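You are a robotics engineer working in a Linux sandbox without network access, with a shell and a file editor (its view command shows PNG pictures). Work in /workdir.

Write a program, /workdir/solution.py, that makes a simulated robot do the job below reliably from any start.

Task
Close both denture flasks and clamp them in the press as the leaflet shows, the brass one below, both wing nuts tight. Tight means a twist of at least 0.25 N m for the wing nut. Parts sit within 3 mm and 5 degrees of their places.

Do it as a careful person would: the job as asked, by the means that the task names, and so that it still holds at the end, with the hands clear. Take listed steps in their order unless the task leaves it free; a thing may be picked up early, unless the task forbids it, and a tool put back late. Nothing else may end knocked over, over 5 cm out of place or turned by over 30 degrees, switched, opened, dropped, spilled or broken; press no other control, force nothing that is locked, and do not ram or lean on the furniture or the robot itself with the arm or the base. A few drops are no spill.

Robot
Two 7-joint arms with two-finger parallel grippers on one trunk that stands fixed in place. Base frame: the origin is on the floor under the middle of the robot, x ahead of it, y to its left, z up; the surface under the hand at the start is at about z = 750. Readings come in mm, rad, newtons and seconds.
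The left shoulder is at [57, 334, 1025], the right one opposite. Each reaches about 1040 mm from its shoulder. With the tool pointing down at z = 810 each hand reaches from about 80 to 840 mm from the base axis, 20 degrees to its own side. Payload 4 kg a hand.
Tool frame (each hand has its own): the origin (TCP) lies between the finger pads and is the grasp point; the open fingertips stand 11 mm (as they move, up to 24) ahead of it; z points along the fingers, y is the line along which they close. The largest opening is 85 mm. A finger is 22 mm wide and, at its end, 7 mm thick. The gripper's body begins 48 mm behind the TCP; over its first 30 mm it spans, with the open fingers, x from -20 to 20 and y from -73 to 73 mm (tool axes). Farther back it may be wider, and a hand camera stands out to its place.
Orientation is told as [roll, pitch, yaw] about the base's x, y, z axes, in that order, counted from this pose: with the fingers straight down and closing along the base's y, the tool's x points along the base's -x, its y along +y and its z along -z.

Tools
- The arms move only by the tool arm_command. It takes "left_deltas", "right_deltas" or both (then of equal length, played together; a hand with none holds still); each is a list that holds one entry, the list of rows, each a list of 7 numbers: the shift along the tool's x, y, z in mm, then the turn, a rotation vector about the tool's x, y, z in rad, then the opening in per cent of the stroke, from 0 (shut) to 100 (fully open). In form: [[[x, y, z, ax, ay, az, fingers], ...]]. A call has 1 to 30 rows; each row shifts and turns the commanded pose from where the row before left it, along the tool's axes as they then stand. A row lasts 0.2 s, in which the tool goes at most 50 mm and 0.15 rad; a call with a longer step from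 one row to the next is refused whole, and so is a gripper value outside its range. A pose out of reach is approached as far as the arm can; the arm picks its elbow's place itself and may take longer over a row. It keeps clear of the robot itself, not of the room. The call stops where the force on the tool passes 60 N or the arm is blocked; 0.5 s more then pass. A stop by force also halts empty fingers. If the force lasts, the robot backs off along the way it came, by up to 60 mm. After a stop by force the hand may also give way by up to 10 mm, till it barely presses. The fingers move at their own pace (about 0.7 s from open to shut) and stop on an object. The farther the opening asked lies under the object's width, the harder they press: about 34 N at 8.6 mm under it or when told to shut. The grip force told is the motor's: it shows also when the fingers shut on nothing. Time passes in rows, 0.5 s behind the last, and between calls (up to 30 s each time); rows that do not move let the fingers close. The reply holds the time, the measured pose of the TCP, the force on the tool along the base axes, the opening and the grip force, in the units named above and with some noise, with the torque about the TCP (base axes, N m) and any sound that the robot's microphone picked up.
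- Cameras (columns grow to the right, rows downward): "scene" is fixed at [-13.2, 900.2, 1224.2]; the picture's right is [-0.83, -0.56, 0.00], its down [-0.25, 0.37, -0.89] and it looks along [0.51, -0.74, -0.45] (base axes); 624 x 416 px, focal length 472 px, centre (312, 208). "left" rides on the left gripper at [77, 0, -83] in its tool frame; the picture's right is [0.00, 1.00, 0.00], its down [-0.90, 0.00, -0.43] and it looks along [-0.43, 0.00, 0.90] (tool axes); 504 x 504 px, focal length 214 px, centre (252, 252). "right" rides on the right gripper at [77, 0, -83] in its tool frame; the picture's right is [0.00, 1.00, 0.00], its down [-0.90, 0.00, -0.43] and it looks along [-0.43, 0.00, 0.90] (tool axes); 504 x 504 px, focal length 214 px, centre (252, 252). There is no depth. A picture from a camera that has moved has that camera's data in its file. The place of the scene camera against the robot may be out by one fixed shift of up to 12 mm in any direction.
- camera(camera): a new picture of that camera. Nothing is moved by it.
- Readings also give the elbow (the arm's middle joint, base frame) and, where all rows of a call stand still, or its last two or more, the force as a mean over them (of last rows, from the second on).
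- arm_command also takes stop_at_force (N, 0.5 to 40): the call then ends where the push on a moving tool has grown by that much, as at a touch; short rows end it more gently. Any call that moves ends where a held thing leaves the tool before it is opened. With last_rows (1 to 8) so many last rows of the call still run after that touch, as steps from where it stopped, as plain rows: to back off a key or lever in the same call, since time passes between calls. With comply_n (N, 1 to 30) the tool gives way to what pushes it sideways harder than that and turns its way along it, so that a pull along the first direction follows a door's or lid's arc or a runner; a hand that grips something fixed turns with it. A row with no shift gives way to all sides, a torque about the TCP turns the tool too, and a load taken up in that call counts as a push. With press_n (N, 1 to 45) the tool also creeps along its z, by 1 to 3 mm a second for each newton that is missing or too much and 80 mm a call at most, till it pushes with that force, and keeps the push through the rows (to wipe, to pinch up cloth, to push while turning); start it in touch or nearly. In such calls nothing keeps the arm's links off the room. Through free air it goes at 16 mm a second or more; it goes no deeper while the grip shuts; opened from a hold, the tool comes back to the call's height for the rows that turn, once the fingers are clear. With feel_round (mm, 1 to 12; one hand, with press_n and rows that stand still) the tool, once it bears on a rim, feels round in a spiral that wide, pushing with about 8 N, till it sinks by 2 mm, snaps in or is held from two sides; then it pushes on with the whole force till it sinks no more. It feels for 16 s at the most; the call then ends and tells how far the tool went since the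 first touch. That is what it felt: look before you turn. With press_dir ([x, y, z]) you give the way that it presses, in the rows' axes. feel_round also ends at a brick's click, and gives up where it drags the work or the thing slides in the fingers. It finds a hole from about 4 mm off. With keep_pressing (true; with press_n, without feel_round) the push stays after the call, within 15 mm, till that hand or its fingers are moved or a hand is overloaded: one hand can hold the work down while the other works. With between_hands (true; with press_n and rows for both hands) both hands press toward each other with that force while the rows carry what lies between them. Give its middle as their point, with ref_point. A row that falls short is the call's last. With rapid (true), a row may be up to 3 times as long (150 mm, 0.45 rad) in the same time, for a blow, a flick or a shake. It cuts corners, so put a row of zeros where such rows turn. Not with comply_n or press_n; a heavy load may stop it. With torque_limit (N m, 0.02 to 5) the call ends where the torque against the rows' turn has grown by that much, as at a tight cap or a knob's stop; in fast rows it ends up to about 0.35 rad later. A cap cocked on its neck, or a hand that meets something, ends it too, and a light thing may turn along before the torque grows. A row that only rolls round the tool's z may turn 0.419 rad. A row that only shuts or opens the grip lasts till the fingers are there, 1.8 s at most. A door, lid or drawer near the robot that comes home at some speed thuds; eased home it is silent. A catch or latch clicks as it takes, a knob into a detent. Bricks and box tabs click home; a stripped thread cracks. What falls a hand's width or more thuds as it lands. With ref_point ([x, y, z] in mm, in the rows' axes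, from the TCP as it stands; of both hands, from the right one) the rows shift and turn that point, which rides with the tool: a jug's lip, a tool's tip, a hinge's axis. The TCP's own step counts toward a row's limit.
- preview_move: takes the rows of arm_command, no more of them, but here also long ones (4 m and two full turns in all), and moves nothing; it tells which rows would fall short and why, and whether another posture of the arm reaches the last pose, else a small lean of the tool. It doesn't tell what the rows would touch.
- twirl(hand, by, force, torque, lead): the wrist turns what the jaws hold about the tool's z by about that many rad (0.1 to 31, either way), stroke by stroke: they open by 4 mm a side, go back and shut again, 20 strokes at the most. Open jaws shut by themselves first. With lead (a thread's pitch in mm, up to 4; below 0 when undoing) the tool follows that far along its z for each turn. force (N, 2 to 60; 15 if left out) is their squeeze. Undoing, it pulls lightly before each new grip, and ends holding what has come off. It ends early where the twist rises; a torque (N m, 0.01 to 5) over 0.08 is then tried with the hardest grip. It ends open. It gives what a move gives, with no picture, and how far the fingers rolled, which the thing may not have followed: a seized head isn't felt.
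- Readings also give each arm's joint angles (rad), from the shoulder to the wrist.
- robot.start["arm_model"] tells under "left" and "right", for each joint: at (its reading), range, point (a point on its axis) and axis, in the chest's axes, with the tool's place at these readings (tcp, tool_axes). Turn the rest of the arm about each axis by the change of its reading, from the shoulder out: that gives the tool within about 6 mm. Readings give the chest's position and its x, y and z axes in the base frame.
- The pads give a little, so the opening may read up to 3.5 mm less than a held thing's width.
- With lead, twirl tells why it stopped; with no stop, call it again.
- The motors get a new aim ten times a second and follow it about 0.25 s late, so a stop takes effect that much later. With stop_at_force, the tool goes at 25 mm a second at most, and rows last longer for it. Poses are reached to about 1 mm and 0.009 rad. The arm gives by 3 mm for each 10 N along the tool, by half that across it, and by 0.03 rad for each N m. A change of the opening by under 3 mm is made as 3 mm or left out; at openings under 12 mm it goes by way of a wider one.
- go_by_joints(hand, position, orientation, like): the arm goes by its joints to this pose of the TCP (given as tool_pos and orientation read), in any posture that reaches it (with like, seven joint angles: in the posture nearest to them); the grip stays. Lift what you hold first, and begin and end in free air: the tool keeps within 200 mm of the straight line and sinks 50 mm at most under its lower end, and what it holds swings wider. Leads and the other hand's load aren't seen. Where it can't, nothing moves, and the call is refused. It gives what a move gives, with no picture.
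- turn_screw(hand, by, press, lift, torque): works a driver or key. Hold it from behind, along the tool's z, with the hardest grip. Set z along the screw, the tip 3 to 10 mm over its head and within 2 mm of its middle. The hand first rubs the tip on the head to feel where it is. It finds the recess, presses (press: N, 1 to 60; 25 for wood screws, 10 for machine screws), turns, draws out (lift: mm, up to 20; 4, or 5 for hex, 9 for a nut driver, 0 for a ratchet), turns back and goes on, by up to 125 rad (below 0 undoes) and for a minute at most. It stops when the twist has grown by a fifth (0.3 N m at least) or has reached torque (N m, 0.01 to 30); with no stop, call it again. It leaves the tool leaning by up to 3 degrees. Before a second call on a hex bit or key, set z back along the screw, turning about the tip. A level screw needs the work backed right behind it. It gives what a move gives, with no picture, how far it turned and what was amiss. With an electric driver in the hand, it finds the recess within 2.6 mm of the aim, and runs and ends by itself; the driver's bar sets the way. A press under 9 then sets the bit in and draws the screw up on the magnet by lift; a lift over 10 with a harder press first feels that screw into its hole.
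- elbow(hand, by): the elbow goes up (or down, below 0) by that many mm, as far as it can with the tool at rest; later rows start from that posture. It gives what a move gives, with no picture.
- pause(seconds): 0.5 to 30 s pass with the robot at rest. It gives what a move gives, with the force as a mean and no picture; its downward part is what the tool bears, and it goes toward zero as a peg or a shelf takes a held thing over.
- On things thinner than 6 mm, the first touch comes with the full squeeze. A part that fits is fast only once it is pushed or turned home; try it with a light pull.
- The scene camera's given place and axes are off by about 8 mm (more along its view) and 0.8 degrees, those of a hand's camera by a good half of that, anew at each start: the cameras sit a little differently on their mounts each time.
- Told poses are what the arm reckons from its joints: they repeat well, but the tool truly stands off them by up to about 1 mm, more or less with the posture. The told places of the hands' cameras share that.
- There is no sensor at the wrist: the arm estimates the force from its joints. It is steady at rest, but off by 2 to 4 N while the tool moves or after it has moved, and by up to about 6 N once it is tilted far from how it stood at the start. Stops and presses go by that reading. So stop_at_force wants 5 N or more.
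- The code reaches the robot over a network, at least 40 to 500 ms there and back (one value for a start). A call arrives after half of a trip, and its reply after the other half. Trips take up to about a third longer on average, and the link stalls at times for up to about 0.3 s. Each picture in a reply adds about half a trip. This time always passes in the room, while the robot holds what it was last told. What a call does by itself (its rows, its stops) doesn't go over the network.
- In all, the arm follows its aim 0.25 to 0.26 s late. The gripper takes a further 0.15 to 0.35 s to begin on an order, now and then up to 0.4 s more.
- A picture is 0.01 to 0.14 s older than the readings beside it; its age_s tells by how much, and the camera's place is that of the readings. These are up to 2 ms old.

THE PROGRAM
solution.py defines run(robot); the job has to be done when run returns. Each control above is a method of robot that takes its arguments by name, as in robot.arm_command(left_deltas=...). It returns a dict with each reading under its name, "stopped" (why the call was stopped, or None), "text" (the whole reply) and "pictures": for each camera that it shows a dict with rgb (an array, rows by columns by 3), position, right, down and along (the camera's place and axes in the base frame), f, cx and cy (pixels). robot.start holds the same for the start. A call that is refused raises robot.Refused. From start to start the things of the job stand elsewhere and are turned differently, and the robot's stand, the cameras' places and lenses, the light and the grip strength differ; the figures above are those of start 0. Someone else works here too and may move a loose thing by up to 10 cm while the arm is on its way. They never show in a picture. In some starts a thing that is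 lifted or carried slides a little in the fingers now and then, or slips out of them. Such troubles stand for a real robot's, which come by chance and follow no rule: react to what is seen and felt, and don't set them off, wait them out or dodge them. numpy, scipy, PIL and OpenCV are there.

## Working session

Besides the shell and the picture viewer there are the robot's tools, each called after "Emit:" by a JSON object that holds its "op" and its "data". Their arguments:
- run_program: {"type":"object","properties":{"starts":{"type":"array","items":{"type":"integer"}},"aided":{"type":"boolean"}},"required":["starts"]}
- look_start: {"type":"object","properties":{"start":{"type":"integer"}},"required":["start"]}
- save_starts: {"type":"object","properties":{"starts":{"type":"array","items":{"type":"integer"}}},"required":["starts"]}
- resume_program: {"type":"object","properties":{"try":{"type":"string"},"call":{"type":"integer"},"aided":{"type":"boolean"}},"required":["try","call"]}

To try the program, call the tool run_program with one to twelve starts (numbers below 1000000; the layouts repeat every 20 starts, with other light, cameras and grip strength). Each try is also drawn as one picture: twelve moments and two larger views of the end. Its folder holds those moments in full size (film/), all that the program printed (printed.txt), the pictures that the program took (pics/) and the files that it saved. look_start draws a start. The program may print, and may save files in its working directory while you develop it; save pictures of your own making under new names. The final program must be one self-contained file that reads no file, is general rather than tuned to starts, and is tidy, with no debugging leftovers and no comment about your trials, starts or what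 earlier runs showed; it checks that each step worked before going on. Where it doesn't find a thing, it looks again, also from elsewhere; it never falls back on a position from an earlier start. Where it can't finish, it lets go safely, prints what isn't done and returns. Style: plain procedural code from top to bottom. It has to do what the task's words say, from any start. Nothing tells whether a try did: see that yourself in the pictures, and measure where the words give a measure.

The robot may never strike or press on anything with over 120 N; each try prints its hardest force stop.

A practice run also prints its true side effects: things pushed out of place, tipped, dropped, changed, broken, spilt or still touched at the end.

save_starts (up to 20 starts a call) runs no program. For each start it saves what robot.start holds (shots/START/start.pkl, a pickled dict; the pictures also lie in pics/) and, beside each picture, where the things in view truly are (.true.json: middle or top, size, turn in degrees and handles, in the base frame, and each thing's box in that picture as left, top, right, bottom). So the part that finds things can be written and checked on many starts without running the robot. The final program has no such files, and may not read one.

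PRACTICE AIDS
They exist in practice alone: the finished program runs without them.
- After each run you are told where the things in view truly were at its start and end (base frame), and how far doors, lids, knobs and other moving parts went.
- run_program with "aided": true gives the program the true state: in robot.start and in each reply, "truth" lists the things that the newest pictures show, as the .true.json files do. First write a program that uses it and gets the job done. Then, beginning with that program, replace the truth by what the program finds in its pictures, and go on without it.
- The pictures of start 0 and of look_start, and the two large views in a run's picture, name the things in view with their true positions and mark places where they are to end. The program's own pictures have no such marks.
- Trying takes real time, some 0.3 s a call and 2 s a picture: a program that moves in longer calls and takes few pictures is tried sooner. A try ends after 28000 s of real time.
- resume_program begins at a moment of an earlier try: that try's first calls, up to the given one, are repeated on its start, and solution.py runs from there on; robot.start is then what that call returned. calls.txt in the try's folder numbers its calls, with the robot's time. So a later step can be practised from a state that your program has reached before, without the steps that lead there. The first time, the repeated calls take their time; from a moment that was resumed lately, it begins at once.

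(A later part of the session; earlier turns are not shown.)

View /workdir/view/a.png

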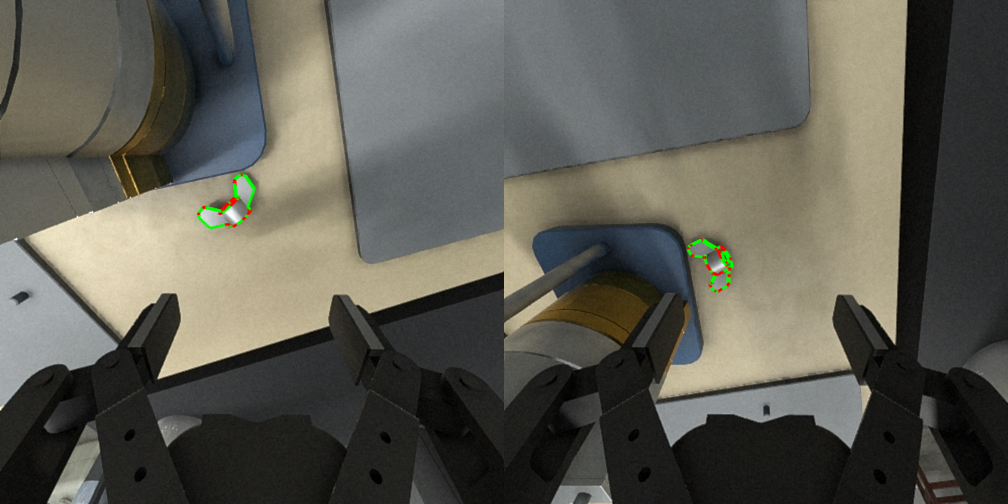

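```bash
cd /workdir && ls && wc -l src/*.py && cat dev/build.sh && ls runs 2>/dev/null | tail -20
```

```text
data
dev
pics
runs
shots
solution.py
src
start0
tru.py
view
  266 src/1_geometry.py
  386 src/2_vision.py
  289 src/3_motion.py
  252 src/4_looking.py
  193 src/5_planning.py
  303 src/6_handling.py
   97 src/7_job.py
 1786 total
#!/bin/bash
cd /workdir; cat src/[0-9]*.py "$@" > solution.py; python3 -c "import ast;ast.parse(open('solution.py').read())"; wc -l solution.py
058_start140
058_start141
058_start142
058_start143
058_start144
058_start145
058_start146
058_start147
058_start148
058_start149
059_start139
059_start144
060_start150
060_start151
060_start152
060_start153
060_start154
060_start155
060_start156
060_start157
```

```bash
cd /workdir && cat src/5_planning.py
```

```text
# ---------------------------------------------------------------- choosing a grip

APPROACH = 45   # the last stretch to a grip, along the fingers
LEANS = (0, -0.3, 0.3, -0.55, 0.55)
EAR = 62        # from a flask part's middle to the end of its ear


def pinch(point, yaw, width, lean=0.0, depth=0.0, cost=0.0, slack=16, shut=0, makeshift=False):
    """A grip, with the fingertips that deep past the point. A makeshift only serves to set the thing aside."""
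    frame = shift(*point) @ turn(z=yaw) @ turn(y=lean) @ DOWN @ shift(z=depth - hand_tip(width))
    return dict(frame=frame, width=round(width), opening=round(width) + slack, cost=cost,
                pivot=(0, 0, hand_tip(width) - 4.5), makeshift=makeshift, shut=shut, by_ear=False, lean=0, after=None)


def ear_pinch(side, z, half=0.0, **details):
    """A grip across a flask part's ear, in which it can swing. The part is on the camera's side, unless half is pi."""
    return dict(pinch((0, 55.5 * side, z), side * PI / 2 + half, 18, **details), by_ear=True)


def leaning(grip, lean, makeshift):
    """The grip with the fingers leaning about their closing line, and no lower than before."""
    tip = (0, 0, hand_tip(grip["width"]))
    return dict(grip, frame=shift(z=11 * abs(math.sin(lean))) @ grip["frame"] @ about(tip, turn(y=lean)),
                cost=grip["cost"] + 7 * abs(lean), makeshift=grip["makeshift"] or makeshift)


def upright_grips(kind):
    if kind == "bottom":        # across the denture: the flask is wider than the hand opens
        return [pinch((3.4 * side, 2.7, 25), PI / 2 + side * 0.67 + half, 60.5) for side in (-1, 1) for half in HALVES]
    if kind == "ring":          # between an ear's end and the inside, or else by the wall
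        ears = [pinch((0, 50 * side, z), half, 24, cost=z / 10) for side in (-1, 1) for z in (4, 11) for half in HALVES]
        return ears + [pinch((*(41.5 * unit(a + PI / 2)), 11), a + half, 5, cost=5)
                       for a in (-0.55, 0.55, PI - 0.55, PI + 0.55) for half in HALVES]
    if kind == "lid":
        return [ear_pinch(side, z, cost=z - slack / 20, slack=slack)
                for side in (-1, 1) for z in (0.6, 2.5) for slack in (16, 10)]
    if kind == "bar":
        return [pinch((x, 0, z), half, 40, cost=abs(x) / 5 + z / 4, makeshift=z > 8 or abs(x) > 10)
                for x in (0, -10, 10, -22, 22) for z in (1.5, 4, 8.5, 9.3) for half in HALVES]
    if kind == "spring":
        return [pinch((0, 0, z), yaw, 20.5, cost=z / 8) for z in (6, 10) for yaw in np.arange(12) * PI / 6]
    return [pinch((0, 0, z), half, 21, cost=z / 8) for z in (4.5, 8) for half in HALVES]    # the hub, beside the wings


def lying_grips(kind, roll):
    """Grips that close level. The fingers slant, so that the thing can be stood up."""
    if kind == "spring":
        return [pinch((0, 0, 11), PI / 2 + half, 20.5, side * lean, depth, cost=-depth / 4, makeshift=lean > 1)
                for half in HALVES for side in (-1, 1) for lean in (0.7, 0.8, 0.9, 1.2, 1.5) for depth in (0, 3, 6)]
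    # A nut is held by its wing tips, and lightly, or it springs out.
    return [pinch((0, 0, 17), roll + PI / 2 + half, 49, side * lean, depth, cost=-depth, shut=45, makeshift=True)
            for half in HALVES for side in (-1, 1) for lean in (1.1, 1.3, 1.55, 1.9, 2.05) for depth in (4, 5.5, 7)]


def endwise_grips(kind, frame):
    """Grips on a lying thing's two ends, which serve to get it out of a corner."""
    point = np.r_[apply(frame, (0, 0, 9))[:2], lowest_point(kind, frame) + 2]
    grips = [leaning(pinch(point, math.atan2(-frame[0, 2], frame[1, 2]) + half, 21, cost=8, slack=22), lean, True)
             for half in HALVES for lean in LEANS]
    return [dict(grip, frame=inv(frame) @ grip["frame"]) for grip in grips]


def turning_grips(kind, slants):
    """Grips on a part that lies upside down or stands on an ear.

    The light, slanting ones lay it the right way up, and name the grip that they then become.
    The plain ones only take it to where there is room for that.
    """
    grips, z = [], HEIGHT[kind] / 2 - 4.4
    for side, higher in itertools.product((-1, 1), (0, 2)):
        grip, after = ear_pinch(side, z + higher, makeshift=True), dict(ear_pinch(side, z, PI), lean=-0.8)
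        grips += [dict(grip, frame=grip["frame"] @ about(grip["pivot"], turn(y=slant)), shut=14, after=after,
                       cost=higher / 4 - 15 * min(slant, 0.8)) for slant in slants]
        grips += [leaning(grip, lean, True) for lean in LEANS]
    return [dict(grip, frame=flipped(kind, np.eye(4)) @ grip["frame"]) for grip in grips]


def is_lying(thing):
    return thing["kind"] in SMALL and tilt_of(thing["frame"]) > 0.7


def roll_of(frame):
    """The turn about a lying thing's own axis that brings its x level."""
    return math.atan2(-frame[2, 0], frame[2, 1])


def ways_to_hold(thing):
    """The thing's frame, and any other that describes it as well, each with its grips."""
    kind, frame = thing["kind"], thing["frame"]
    if kind in FLASK and abs(frame[2, 1]) > 0.7:
        return [(frame, grip) for grip in turning_grips(kind, np.arange(1, 2.5, 0.2))]
    if is_upside_down(kind, frame):
        return [(frame, grip) for grip in turning_grips(kind, (0.8, 0.6))]
    if not is_lying(thing):
        allowed = 0.3 if kind in ("bar", "spring") else 0
        return [(frame, leaning(grip, lean, abs(lean) > allowed)) for grip in upright_grips(kind) for lean in LEANS]
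    roll = roll_of(frame)
    frames = [frame] if kind == "nut" else [frame @ turn(z=roll) @ about((0, 0, 11), turn(x=half)) for half in HALVES]
    return [(frame, grip) for frame in frames for grip in lying_grips(kind, roll) + endwise_grips(kind, frame)]


def seats_for(thing):
    """The frames in the press at which the thing sits right."""
    count = {"bottom": 1, "spring": 12, "nut": 12}.get(thing["kind"], 2)
    return [(seat_of(thing) @ turn(z=2 * PI * index / count), 0) for index in range(count)]


def free_spots(thing):
    """Frames on clear, flat ground in easy reach, where the thing can be set down and taken anew; with costs."""
    kind, seat = thing["kind"], seat_of(thing)
    heights, spots = height_map(others_than(thing)), []
    for level in (TABLE, TABLE + 8):
        room = CELL * cv2.distanceTransform(np.uint8((abs(heights - level) < 1) & on_table()), cv2.DIST_L2, 5)
        clear = room[::15, ::15] > SHAPES[kind]["radius"] + (40 if kind in SMALL else 12)
        spots += [(x, y, level) for x, y in GRID[::15, ::15][clear]]
    easy = np.array([430, np.clip(thing["frame"][1, 3], 0, 200), TABLE])
    postures = [np.eye(4)] + [turn(z=PI / 2) @ turn(y=PI)] * is_upside_down(kind, thing["frame"])
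    if is_lying(thing):         # stood up if that can be done, else laid down; a nut rights itself from a slant
        tilt, roll = tilt_of(thing["frame"]), roll_of(thing["frame"])
        postures = ([turn(x=tip) for tip in (0, tilt, tilt - PI)] if kind == "spring" else
                    [turn(x=tip) @ turn(z=-roll) for tip in (-0.5, -0.3, 0.3, 0.5, 1.5, tilt)])
    return [(shift(*spot) @ turn(z=yaw_of(seat) + yaw) @ shift(z=-lowest_point(kind, posture)) @ posture,
             norm(spot - easy) / 100 + abs(yaw) / 3 + 4 * tilt_of(posture))
            for spot in sorted(spots, key=lambda spot: norm(spot - easy))[:8]
            for yaw in np.arange(-3, 5) * PI / 4 for posture in postures]


def swung(frame, grip, angle, inset=0.0):
    """The tool's frame while a part at this frame stands on its far ear, swung up by the angle in the fingers."""
    pivot, share = apply(grip["frame"], grip["pivot"]), min(1, angle / 0.8)
    side, up = np.sign(pivot[1]), np.sign(frame[2, 2])
    swing = turn(x=side * up * angle)
    return (frame @ shift(y=side * inset * share) @ about((0, -side * EAR, (1 - up) * pivot[2]), swing)
            @ about(pivot, inv(swing)) @ grip["frame"] @ about(grip["pivot"], turn(y=grip["lean"] * share)))


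def awkwardness(hand, frame, grip, opening, maps, limit=99):
    """The cost of having the hand at this grip on a thing at this frame; infinite if over the limit or impossible."""
    there = frame @ grip["frame"]
    stations = [(there, grip["width"]), (there, opening), (there @ shift(z=-APPROACH), opening)]
    pose, backed = pose_of(hand, there), pose_of(hand, stations[2][0])
    cost = max(strain(hand, raised(pose, APPROACH + 12)), strain(hand, raised(backed, 12)))
    cost += strain(hand, pose) + 2 * norm(pose[4:])
    if grip["by_ear"]:
        stations += [(swung(frame, grip, angle), grip["width"]) for angle in (0.4, 0.8)]
        cost += min(strain(hand, raised(pose_of(hand, swung(frame, grip, 1.3)), 30)), 30 if grip["lean"] else 5)
    for station, gap in stations:
        if cost > limit or headroom(maps[0], station, hand_cloud(gap)) < 0.2:
            return math.inf
        cost += 0.7 * sum(headroom(heights, station, hand_cloud(gap)) < 0.2 for heights in maps[1:])
    return cost


def choose(thing, seats, makeshift):
    """The best hand, the thing's frame, a grip and one of the seats to take it to; None if there is no way."""
    kind, heights = thing["kind"], height_map(others_than(thing))
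    maps, options = [widened(heights, margin) for margin in (2, 6, 12)], []
    for hand in SHOULDER:
        for frame, grip in ways_to_hold(thing):
            if grip["makeshift"] and not makeshift:
                continue
            cost = grip["cost"] + awkwardness(hand, frame, grip, grip["opening"], maps)
            cost += sum((hand == used) + 2 * (norm(grip["frame"] - tried) < 1) for used, tried in thing["tried"])
            options += [(cost + extra, hand, frame, grip, seat) for seat, extra in seats if cost < math.inf]
    best, least = None, math.inf
    for cost, hand, frame, grip, seat in sorted(options, key=lambda option: option[0]):
        if cost >= least:
            break
        last = grip["after"] or grip
        cost += awkwardness(hand, seat, last, grip["width"] + 8, maps, min(least - cost, 99))
        start, goal = pose_of(hand, frame @ grip["frame"]), pose_of(hand, seat @ last["frame"])
        cost += 0.1 * abs(goal[3] - start[3])
        if cost < least and best_route(hand, raised(start, 25), raised(goal, clearance(kind, seat)), maps[1],
                                       np.r_[hand_cloud(grip["width"]), load_of(kind, inv(last["frame"]))], 5):
            best, least = (hand, frame, grip, seat), cost
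    return best


def load_of(kind, held):
    return apply(held, SHAPES[kind]["hull"])


def swinging_load(kind, grip, swings):
    frames = [about(grip["pivot"], turn(y=-swing)) @ inv(grip["frame"]) for swing in swings]
    return np.concatenate([load_of(kind, held) for held in frames])


def clearance(kind, seat):
    """How far above this seat the thing is held before it is lowered."""
    on_posts = kind not in FLASK and seat[2, 3] > TABLE + 50
    return TABLE + POST_HEIGHT + 11 - seat[2, 3] if on_posts else 28
```

```bash
cd /workdir && cat src/6_handling.py src/7_job.py
```

```text
# ---------------------------------------------------------------- taking and setting down

def pose_near(hand, frame):
    return pose_of(hand, frame, AIM[hand][3])


def back_off(hand):
    move(hand, pose_near(hand, frame_of(AIM[hand]) @ shift(z=-APPROACH)), speed=15)


def holds(hand, grip):
    return -5 < finger_gap(hand) - grip["width"] < 4


def pick_up(hand, thing, grip, views):
    kind = thing["kind"]
    thing["tried"].append((hand, grip["frame"]))
    make_room_for(hand)
    set_fingers(hand, grip["opening"])
    travel(hand, pose_of(hand, thing["frame"] @ grip["frame"] @ shift(z=-APPROACH)))
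    view = look(hand)
    frame, score = fit(kind, thing["frame"], [view], others_than(thing), freedom(3, 3, 1, 0.02, 0.02, 0.05), (2, 1.2))
    if score < 0.6 * SURE[kind] or norm(frame[:3, 3] - thing["frame"][:3, 3]) > 4:
        thing["tried"].clear()
        raise Trouble("it has been moved")
    settle(thing, views + [view])
    goal = pose_near(hand, thing["frame"] @ grip["frame"])
    STATE.update(busy=hand, opening=grip["opening"])
    if touch(hand, goal) and norm(AIM[hand][:3] - goal[:3]) > 2.5:
        raise Trouble("the fingers met something")
    set_fingers(hand, grip["shut"])
    if not holds(hand, grip):
        raise Trouble("the grip missed")
    STATE["held"] = thing
    thing.update(grip=grip, held=inv(tool(hand)) @ thing["frame"])
    if grip["by_ear"]:          # a heavy part swings down in the fingers: let it roll on its far ear, not drag
        angles = np.arange(0, max(1.15 - abs(thing["frame"][2, 1]) * 1.2, 0.05), 0.1)
        arc = [pose_near(hand, swung(thing["frame"], grip, angle)) for angle in angles]
        arc[1:] = [pose for pose in arc[1:]
                   if strain(hand, raised(pose, 25)) < math.inf and wall_room(pose, hand_cloud(grip["width"])) > 8]
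        move(hand, *arc, speed=10)
    move(hand, raised(AIM[hand], 25), speed=10)
    see_held(hand, thing)


def see_held(hand, thing, strict=True):
    """Look how the thing lies in the fingers. Returns the view."""
    kind, grip, view = thing["kind"], thing["grip"], look(hand)
    if finger_gap(hand) < 2:
        lose(hand)
    if not holds(hand, grip):
        raise Trouble("it has shifted in the fingers")
    axes, others = view["tool"], others_than(thing)
    roll = 0.002 if kind == "bar" else 0.05     # the pads hold the bar's flat sides square
    prior = freedom(*(1, 0.5, 0.5, 0.005, 0.01, 0.03) if kind in SMALL else (8, 4, 8, roll, 0.15, 0.1), axes=axes)
    stayed = fit(kind, axes @ thing["held"], [view], others, prior, (2, 1.5, 1.2))
    swings = np.arange(-1.6, 0.9 if grip["after"] else 0.1, 0.08) if grip["by_ear"] else np.arange(-0.24, 0.25, 0.08)
    frames = [axes @ about(grip["pivot"], turn(y=swing)) @ inv(grip["frame"]) for swing in swings]
    offsets = np.mgrid[-8:9:2, -4:5:2, -8:9:2].reshape(3, -1).T @ axes[:3, :3].T
    slid = match(kind, frames, offsets, [view], others, prior, 3)
    frame, score = slid if slid[1] > stayed[1] + 0.1 else stayed
    if score > 0.6 * SURE[kind]:
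        thing["held"] = inv(axes) @ frame
    elif strict:
        raise Trouble("it has turned in the fingers")
    thing["frame"] = view["tool"] @ thing["held"]
    return view


def way_down(thing, seat):
    """The tool's frames from the first touch of the held thing till it lies on the seat."""
    kind, grip, held = thing["kind"], thing["grip"], thing["held"]
    axis = np.cross(held[:3, 2], grip["frame"][2, :3])
    angle = math.atan2(norm(axis), held[:3, 2] @ grip["frame"][2, :3])
    if angle > 0.07 and not grip["by_ear"]:
        return [seat @ inv(held)]
    level = about(held[:3, 3] if kind in SMALL else grip["pivot"], turn(*axis * angle / (norm(axis) + 1e-9))) @ held
    if angle < 0.07:
        return [seat @ inv(level)]
    return [swung(seat, dict(grip, frame=inv(level)), swing, 2.5) for swing in np.linspace(angle, 0, 12)]


def hover_over(hand, thing, seat):
    kind, grip, way = thing["kind"], thing["grip"], way_down(thing, seat)
    goal, load = raised(pose_of(hand, way[0]), clearance(kind, seat)), load_of(kind, thing["held"])
    if grip["by_ear"] and (len(way) > 1 or thing["colour"] == "brass"):
        load = swinging_load(kind, grip, (0, 0.5, 1, 1.5))
        goal[2] = seat[2, 3] + 2 * EAR + 34
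    travel(hand, goal, load)


def refit_press(view):
    """Correct the press's frame, with all that sits in it, by this view. Returns the correction."""
    press = STATE["press"]
    if len(visible_edges(view, SHAPES["press"], press["frame"], others_than(press))[0]) < 80:
        return np.eye(4)
    prior = freedom(1, 1, 0.02, 1e-4, 1e-4, 0.008)
    frame, score = fit("press", press["frame"], [view], others_than(press), prior, (3, 2, 1.2))
    if score < 0.7 * SURE["press"]:
        STATE["stale"] = True
        raise Trouble("the press is not where it was")
    return shift_press(frame)


def sits_on(thing, seat):
    """Whether the thing's frame is that of the seat, as near as pictures tell."""
    kind = thing["kind"]
    error = inv(seat) @ thing["frame"]
    x, y, z = middle_of(kind, error) - SHAPES[kind]["middle"]
    if kind in SMALL:
        return math.hypot(x, y) < 5 and (-4 < z < 10 if kind == "spring" else -14 < z < 4)
    return (math.hypot(x, y) < (3 if kind in FLASK else 5) and abs(z) < 2.5 and tilt_of(error) < 0.05
            and abs(wrap(yaw_of(error), 2 * PI if kind == "bottom" else PI)) < 0.07)


def feel_home(hand):
    """Feel round, pressing lightly, till the held thing sinks onto its pins or posts."""
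    command(hand, [AIM[hand]] * 2, press_n=8, feel_round=3, press_dir=(-tool(hand)[2, :3]).tolist())


def lower_onto(hand, thing, seat):
    way = [pose_near(hand, frame) for frame in way_down(thing, seat)]
    move(hand, raised(way[0], clearance(thing["kind"], seat)), speed=15)
    touch(hand, *way, raised(way[-1], -3), force=9)


def release(hand):
    thing, STATE["held"] = STATE["held"], None
    thing["frame"] = tool(hand) @ thing["held"]
    set_fingers(hand, min(round(finger_gap(hand)) + 8, OPEN))
    back_off(hand)
    STATE["busy"] = None


def set_aside(hand, thing, spot):
    hover_over(hand, thing, spot)
    see_held(hand, thing, strict=False)
    lower_onto(hand, thing, spot)
    release(hand)
    thing["tried"].clear()


def turn_over(hand, thing, spot):
    """Swing the held part down under the hand, stand it on its far ear and lay it down the other way up."""
    grip, angles = thing["grip"]["after"], np.linspace(PI / 2, 0, 15)
    load = swinging_load(thing["kind"], thing["grip"], (0, 0.6, 1.2))
    travel(hand, raised(pose_of(hand, swung(spot, grip, PI / 2)), 25), load)
    way = [pose_near(hand, swung(spot, grip, angle)) for angle in angles]
    touch(hand, raised(way[0], -12), force=6)
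    move(hand, *[raised(pose, AIM[hand][2] - way[0][2]) for pose in way[1:7]], speed=4.5,
         press_n=12, press_dir=(-tool(hand)[2, :3]).tolist())
    touch(hand, *way[7:], force=15)
    thing["held"] = inv(grip["frame"])
    release(hand)
    thing["tried"].clear()


def set_in_press(hand, thing, seat):
    if thing["kind"] == "nut":      # leave the wrist room for the first turn
        seat = seat @ turn(z=STROKE / 2 - twist_of(hand, pose_of(hand, seat @ inv(thing["held"]))))
    for _ in range(4):
        hover_over(hand, thing, seat)
        seat = refit_press(see_held(hand, thing)) @ seat
        lower_onto(hand, thing, seat)
        see_held(hand, thing)
        if thing["kind"] == "nut" or not sits_on(thing, seat):
            feel_home(hand)
            see_held(hand, thing)
        if sits_on(thing, seat) and (thing["kind"] != "nut" or start_thread(hand, thing)):
            return
        lift = pose_of(hand, way_down(thing, seat)[0])[2] + clearance(thing["kind"], seat) - AIM[hand][2]
        if touch(hand, raised(AIM[hand], lift), force=10):
            raise Trouble("it is stuck")
        see_held(hand, thing)
    raise Trouble("it does not go into its place")


def is_fast(hand):
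    """Pull lightly, and tell whether the held thing stays behind."""
    start = pose_near(hand, tool(hand))
    move(hand, raised(start, 3.5))
    pull = AIM[hand][2] - tool(hand)[2, 3] - GIVE * STATE["reply"][hand + "_wrist_force"][2]
    move(hand, start)
    return pull > 3.2


def put_down(hand, thing):
    """Set the held thing down where it can be taken again, unless it is fast where it is."""
    grip = dict(thing["grip"], width=round(finger_gap(hand)))
    thing.update(grip=grip, frame=tool(hand) @ thing["held"])
    if not (is_near_seat(thing) and is_fast(hand)):
        poses = [(pose_of(hand, spot @ grip["frame"]), spot, cost) for spot, cost in free_spots(thing)]
        ways = [(cost + strain(hand, pose) + 2 * norm(pose[4:]), spot)
                for pose, spot, cost in poses if norm(pose[4:]) < 1]
        for _, spot in sorted(ways, key=lambda way: way[0])[:3]:
            with contextlib.suppress(Trouble):
                return STATE["held"] and set_aside(hand, thing, spot)
        touch(hand, raised(AIM[hand], TABLE - 3 - lowest_point(thing["kind"], tool(hand) @ thing["held"])))
    release(hand)


def let_go():
    """After a trouble: set down what is held, and draw the hand clear."""
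    hand = STATE["busy"]
    with contextlib.suppress(Trouble):
        if STATE["held"]:
            put_down(hand, STATE["held"])
    with contextlib.suppress(Trouble):
        if STATE["busy"]:
            STATE.update(held=None, busy=None)
            set_fingers(hand, max(STATE["opening"], min(round(finger_gap(hand)) + 8, OPEN)))
            back_off(hand)


# ---------------------------------------------------------------- the wing nuts
# A nut on its post is only ever turned forward: turned back, it would take the loose press with it.

PITCH, STROKE = 1.5, PI
SPRING_TOP = TABLE + BASE_HEIGHT + 2 * sum(HEIGHT[kind] for kind in FLASK) + HEIGHT["bar"] + HEIGHT["spring"]
NUT_GRIP, PAST_WINGS = pinch((0, 0, 4.5), 0, 21), 62
TIGHT = 0.6     # N m as the arm reads it, which is up to 0.3 more than the nut gets


def screwed(frame, angle):
    return frame @ shift(z=-PITCH * angle / (2 * PI)) @ turn(z=-angle)


def twist_nut(hand, nut, turning):
    """Turn the held nut down to the end of the wrist's stroke. Tells whether it got tight first."""
    start, grip = AIM[hand][3], inv(nut["frame"]) @ frame_of(AIM[hand])
    angles = np.linspace(0, twist_of(hand, AIM[hand]) + STROKE / 2, 9)[1:]
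    tight = move(hand, *[pose_of(hand, screwed(nut["frame"], angle) @ grip, start - angle) for angle in angles],
                 turning=turning, torque_limit=TIGHT)
    nut["frame"] = screwed(nut["frame"], start - AIM[hand][3])
    return tight


def start_thread(hand, nut):
    """Give the nut its first turn, and tell whether it then holds against a pull."""
    AIM[hand] = pose_near(hand, tool(hand))
    nut["frame"] = shift(*nut["frame"][:2, 3], TABLE + nut["place"][2, 3]) @ turn(z=yaw_of(nut["frame"]))
    twist_nut(hand, nut, 0.14)
    if is_fast(hand):
        STATE["held"], nut["done"] = None, True
    return nut["done"]


def beside_wings(hand, nut):
    """The pose to take the nut in, with the wrist near the start of its stroke."""
    pose = pose_of(hand, nut["frame"] @ NUT_GRIP["frame"])
    twist = twist_of(hand, pose)
    return pose + (0, 0, 0, 0.6 + wrap(twist - 0.6, PI) - twist, 0, 0)


def take_nut(hand, nut):
    set_fingers(hand, PAST_WINGS)
    pose = beside_wings(hand, nut)
    move(hand, np.r_[AIM[hand][:3], pose[3], AIM[hand][4:]], turning=0.4)
    move(hand, pose, speed=10)
    set_fingers(hand, 0)
    if not 16 < finger_gap(hand) < 36:
        raise Trouble("the grip on the nut missed")


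def leave_nut(hand):
    set_fingers(hand, PAST_WINGS)
    back_off(hand)
    STATE["busy"] = None


def run_down(hand, nut):
    """Turn the nut down till it is just over its spring."""
    while nut["frame"][2, 3] > SPRING_TOP + PITCH:
        take_nut(hand, nut)
        if twist_nut(hand, nut, 0.4):
            break


def tighten(nut):
    """Give the nut up to two strokes on its spring. Tells whether it was tight already."""
    hand = min(SHOULDER, key=lambda side: strain(side, raised(beside_wings(side, nut), APPROACH)))
    make_room_for(hand)
    set_fingers(hand, PAST_WINGS)
    travel(hand, raised(beside_wings(hand, nut), 30))
    view = look(hand)
    refit_press(view)
    frame, score = match("nut", [nut["frame"] @ turn(z=lag) for lag in np.arange(-0.3, 1, 0.15)], offset_grid(2, 1),
                         [view], others_than(nut), freedom(1, 1, 0.02, 1e-4, 1e-4, 0.2))
    if score < 0.6 * SURE["nut"]:
        raise Trouble("it is not seen on its post")
    nut["frame"] = shift(*frame[:2, 3], nut["frame"][2, 3]) @ turn(z=yaw_of(frame))
    before = nut["frame"][2, 3]
    STATE.update(busy=hand, opening=PAST_WINGS)
    run_down(hand, nut)
    for _ in range(2):
        take_nut(hand, nut)
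        tight = twist_nut(hand, nut, 0.14)
        if tight:
            break
    leave_nut(hand)
    return tight and before - nut["frame"][2, 3] < PITCH / 5


# ---------------------------------------------------------------- the job

def list_parts():
    """The parts in the leaflet's order, each with its place in the press."""
    parts, z = [], BASE_HEIGHT
    for metal, colour in (("brass", "brass"), ("alloy", "grey")):
        for kind in FLASK:
            parts.append((f"{metal} {kind}", kind, colour, shift(z=z)))
            z += HEIGHT[kind]
    parts.append(("bar", "bar", "blue", shift(z=z)))
    for kind, colour, foot in (("spring", "brass", z + HEIGHT["bar"]), ("nut", "grey", POST_HEIGHT - 3)):
        parts += [(f"{order} {kind}", kind, colour, shift(x, 0, foot)) for order, x in zip(("first", "second"), POSTS)]
    return [dict(name=name, kind=kind, colour=colour, place=place, frame=None, done=False,
                 guesses=[], tried=[], troubles=0) for name, kind, colour, place in parts]


def move_part(thing):
    """Find the part and take it to its place, or to a spot from which that can be done."""
    kind, views = thing["kind"], find(thing)
    if not sits_on(thing, seat_of(thing)):
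        plan = choose(thing, seats_for(thing), makeshift=False)
        direct, plan = plan is not None, plan or choose(thing, free_spots(thing), makeshift=True)
        if plan is None:
            raise Trouble("there is no way to take it")
        hand, thing["frame"], grip, seat = plan
        pick_up(hand, thing, grip, views)
        if not direct:
            return turn_over(hand, thing, seat) if grip["after"] else set_aside(hand, thing, seat)
        set_in_press(hand, thing, seat)
        if kind == "nut":
            run_down(hand, thing)
            return leave_nut(hand)
        release(hand)
        if settle(thing, [look(hand)]) < 0.6 * SURE[kind] or not sits_on(thing, seat):
            raise Trouble("it does not lie right")
    yaw = yaw_of(inv(seat_of(thing)) @ thing["frame"]) if kind == "nut" else 0
    thing.update(done=True, frame=seat_of(thing) @ turn(z=yaw))


def attempt(step, thing):
    """Run the step. After a trouble, get the hands free; after two, look at everything anew."""
    try:
        if STATE["stale"]:
            look_again(470)
        return step(thing)
    except Trouble as trouble:
        print(f"{thing['name']}: {trouble}")
        thing["troubles"] += 1
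        STATE["stale"] |= thing["troubles"] % 2 == 0
        let_go()


def install(thing):
    for _ in range(10):
        attempt(move_part, thing)
        if thing["done"]:
            return
    raise Trouble(f"the {thing['name']} could not be put in place")


def clamp(nuts):
    """Tighten the nuts in turn, till neither gives any more."""
    for _ in range(10):
        if all([attempt(tighten, nut) for nut in nuts]):
            return
    raise Trouble("the nuts could not be tightened")


def prepare(robot, parts):
    STATE.update(robot=robot, reply=robot.start, held=None, busy=None, stale=False, table=GRID[[0, -1], [0, -1]],
                 press=dict(kind="press", colour="blue", frame=None))
    THINGS[:] = [STATE["press"], *parts]
    for hand in REST:
        AIM[hand], OPENING[hand], MOUNT[hand] = pose_of(hand, tool(hand)), OPEN, np.eye(4)


def run(robot):
    parts = list_parts()
    prepare(robot, parts)
    try:
        go_to_rest_by_joints("right")
        go_to_rest_by_joints("left")
        views = find_press()
        find_furniture(views)
        take_stock(views)
        for thing in parts:
            install(thing)
        clamp(parts[:-3:-1])
        print("Both flasks are clamped in the press and both nuts are tight.")
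    except (Trouble, NotFound) as trouble:
        undone = [thing["name"] for thing in parts if not thing["done"]] + ["tightening the nuts"]
        print(f"Stopped: {trouble}. Not done: {', '.join(undone)}.")
    for hand in REST:
        with contextlib.suppress(Trouble):
            rest(hand)
```

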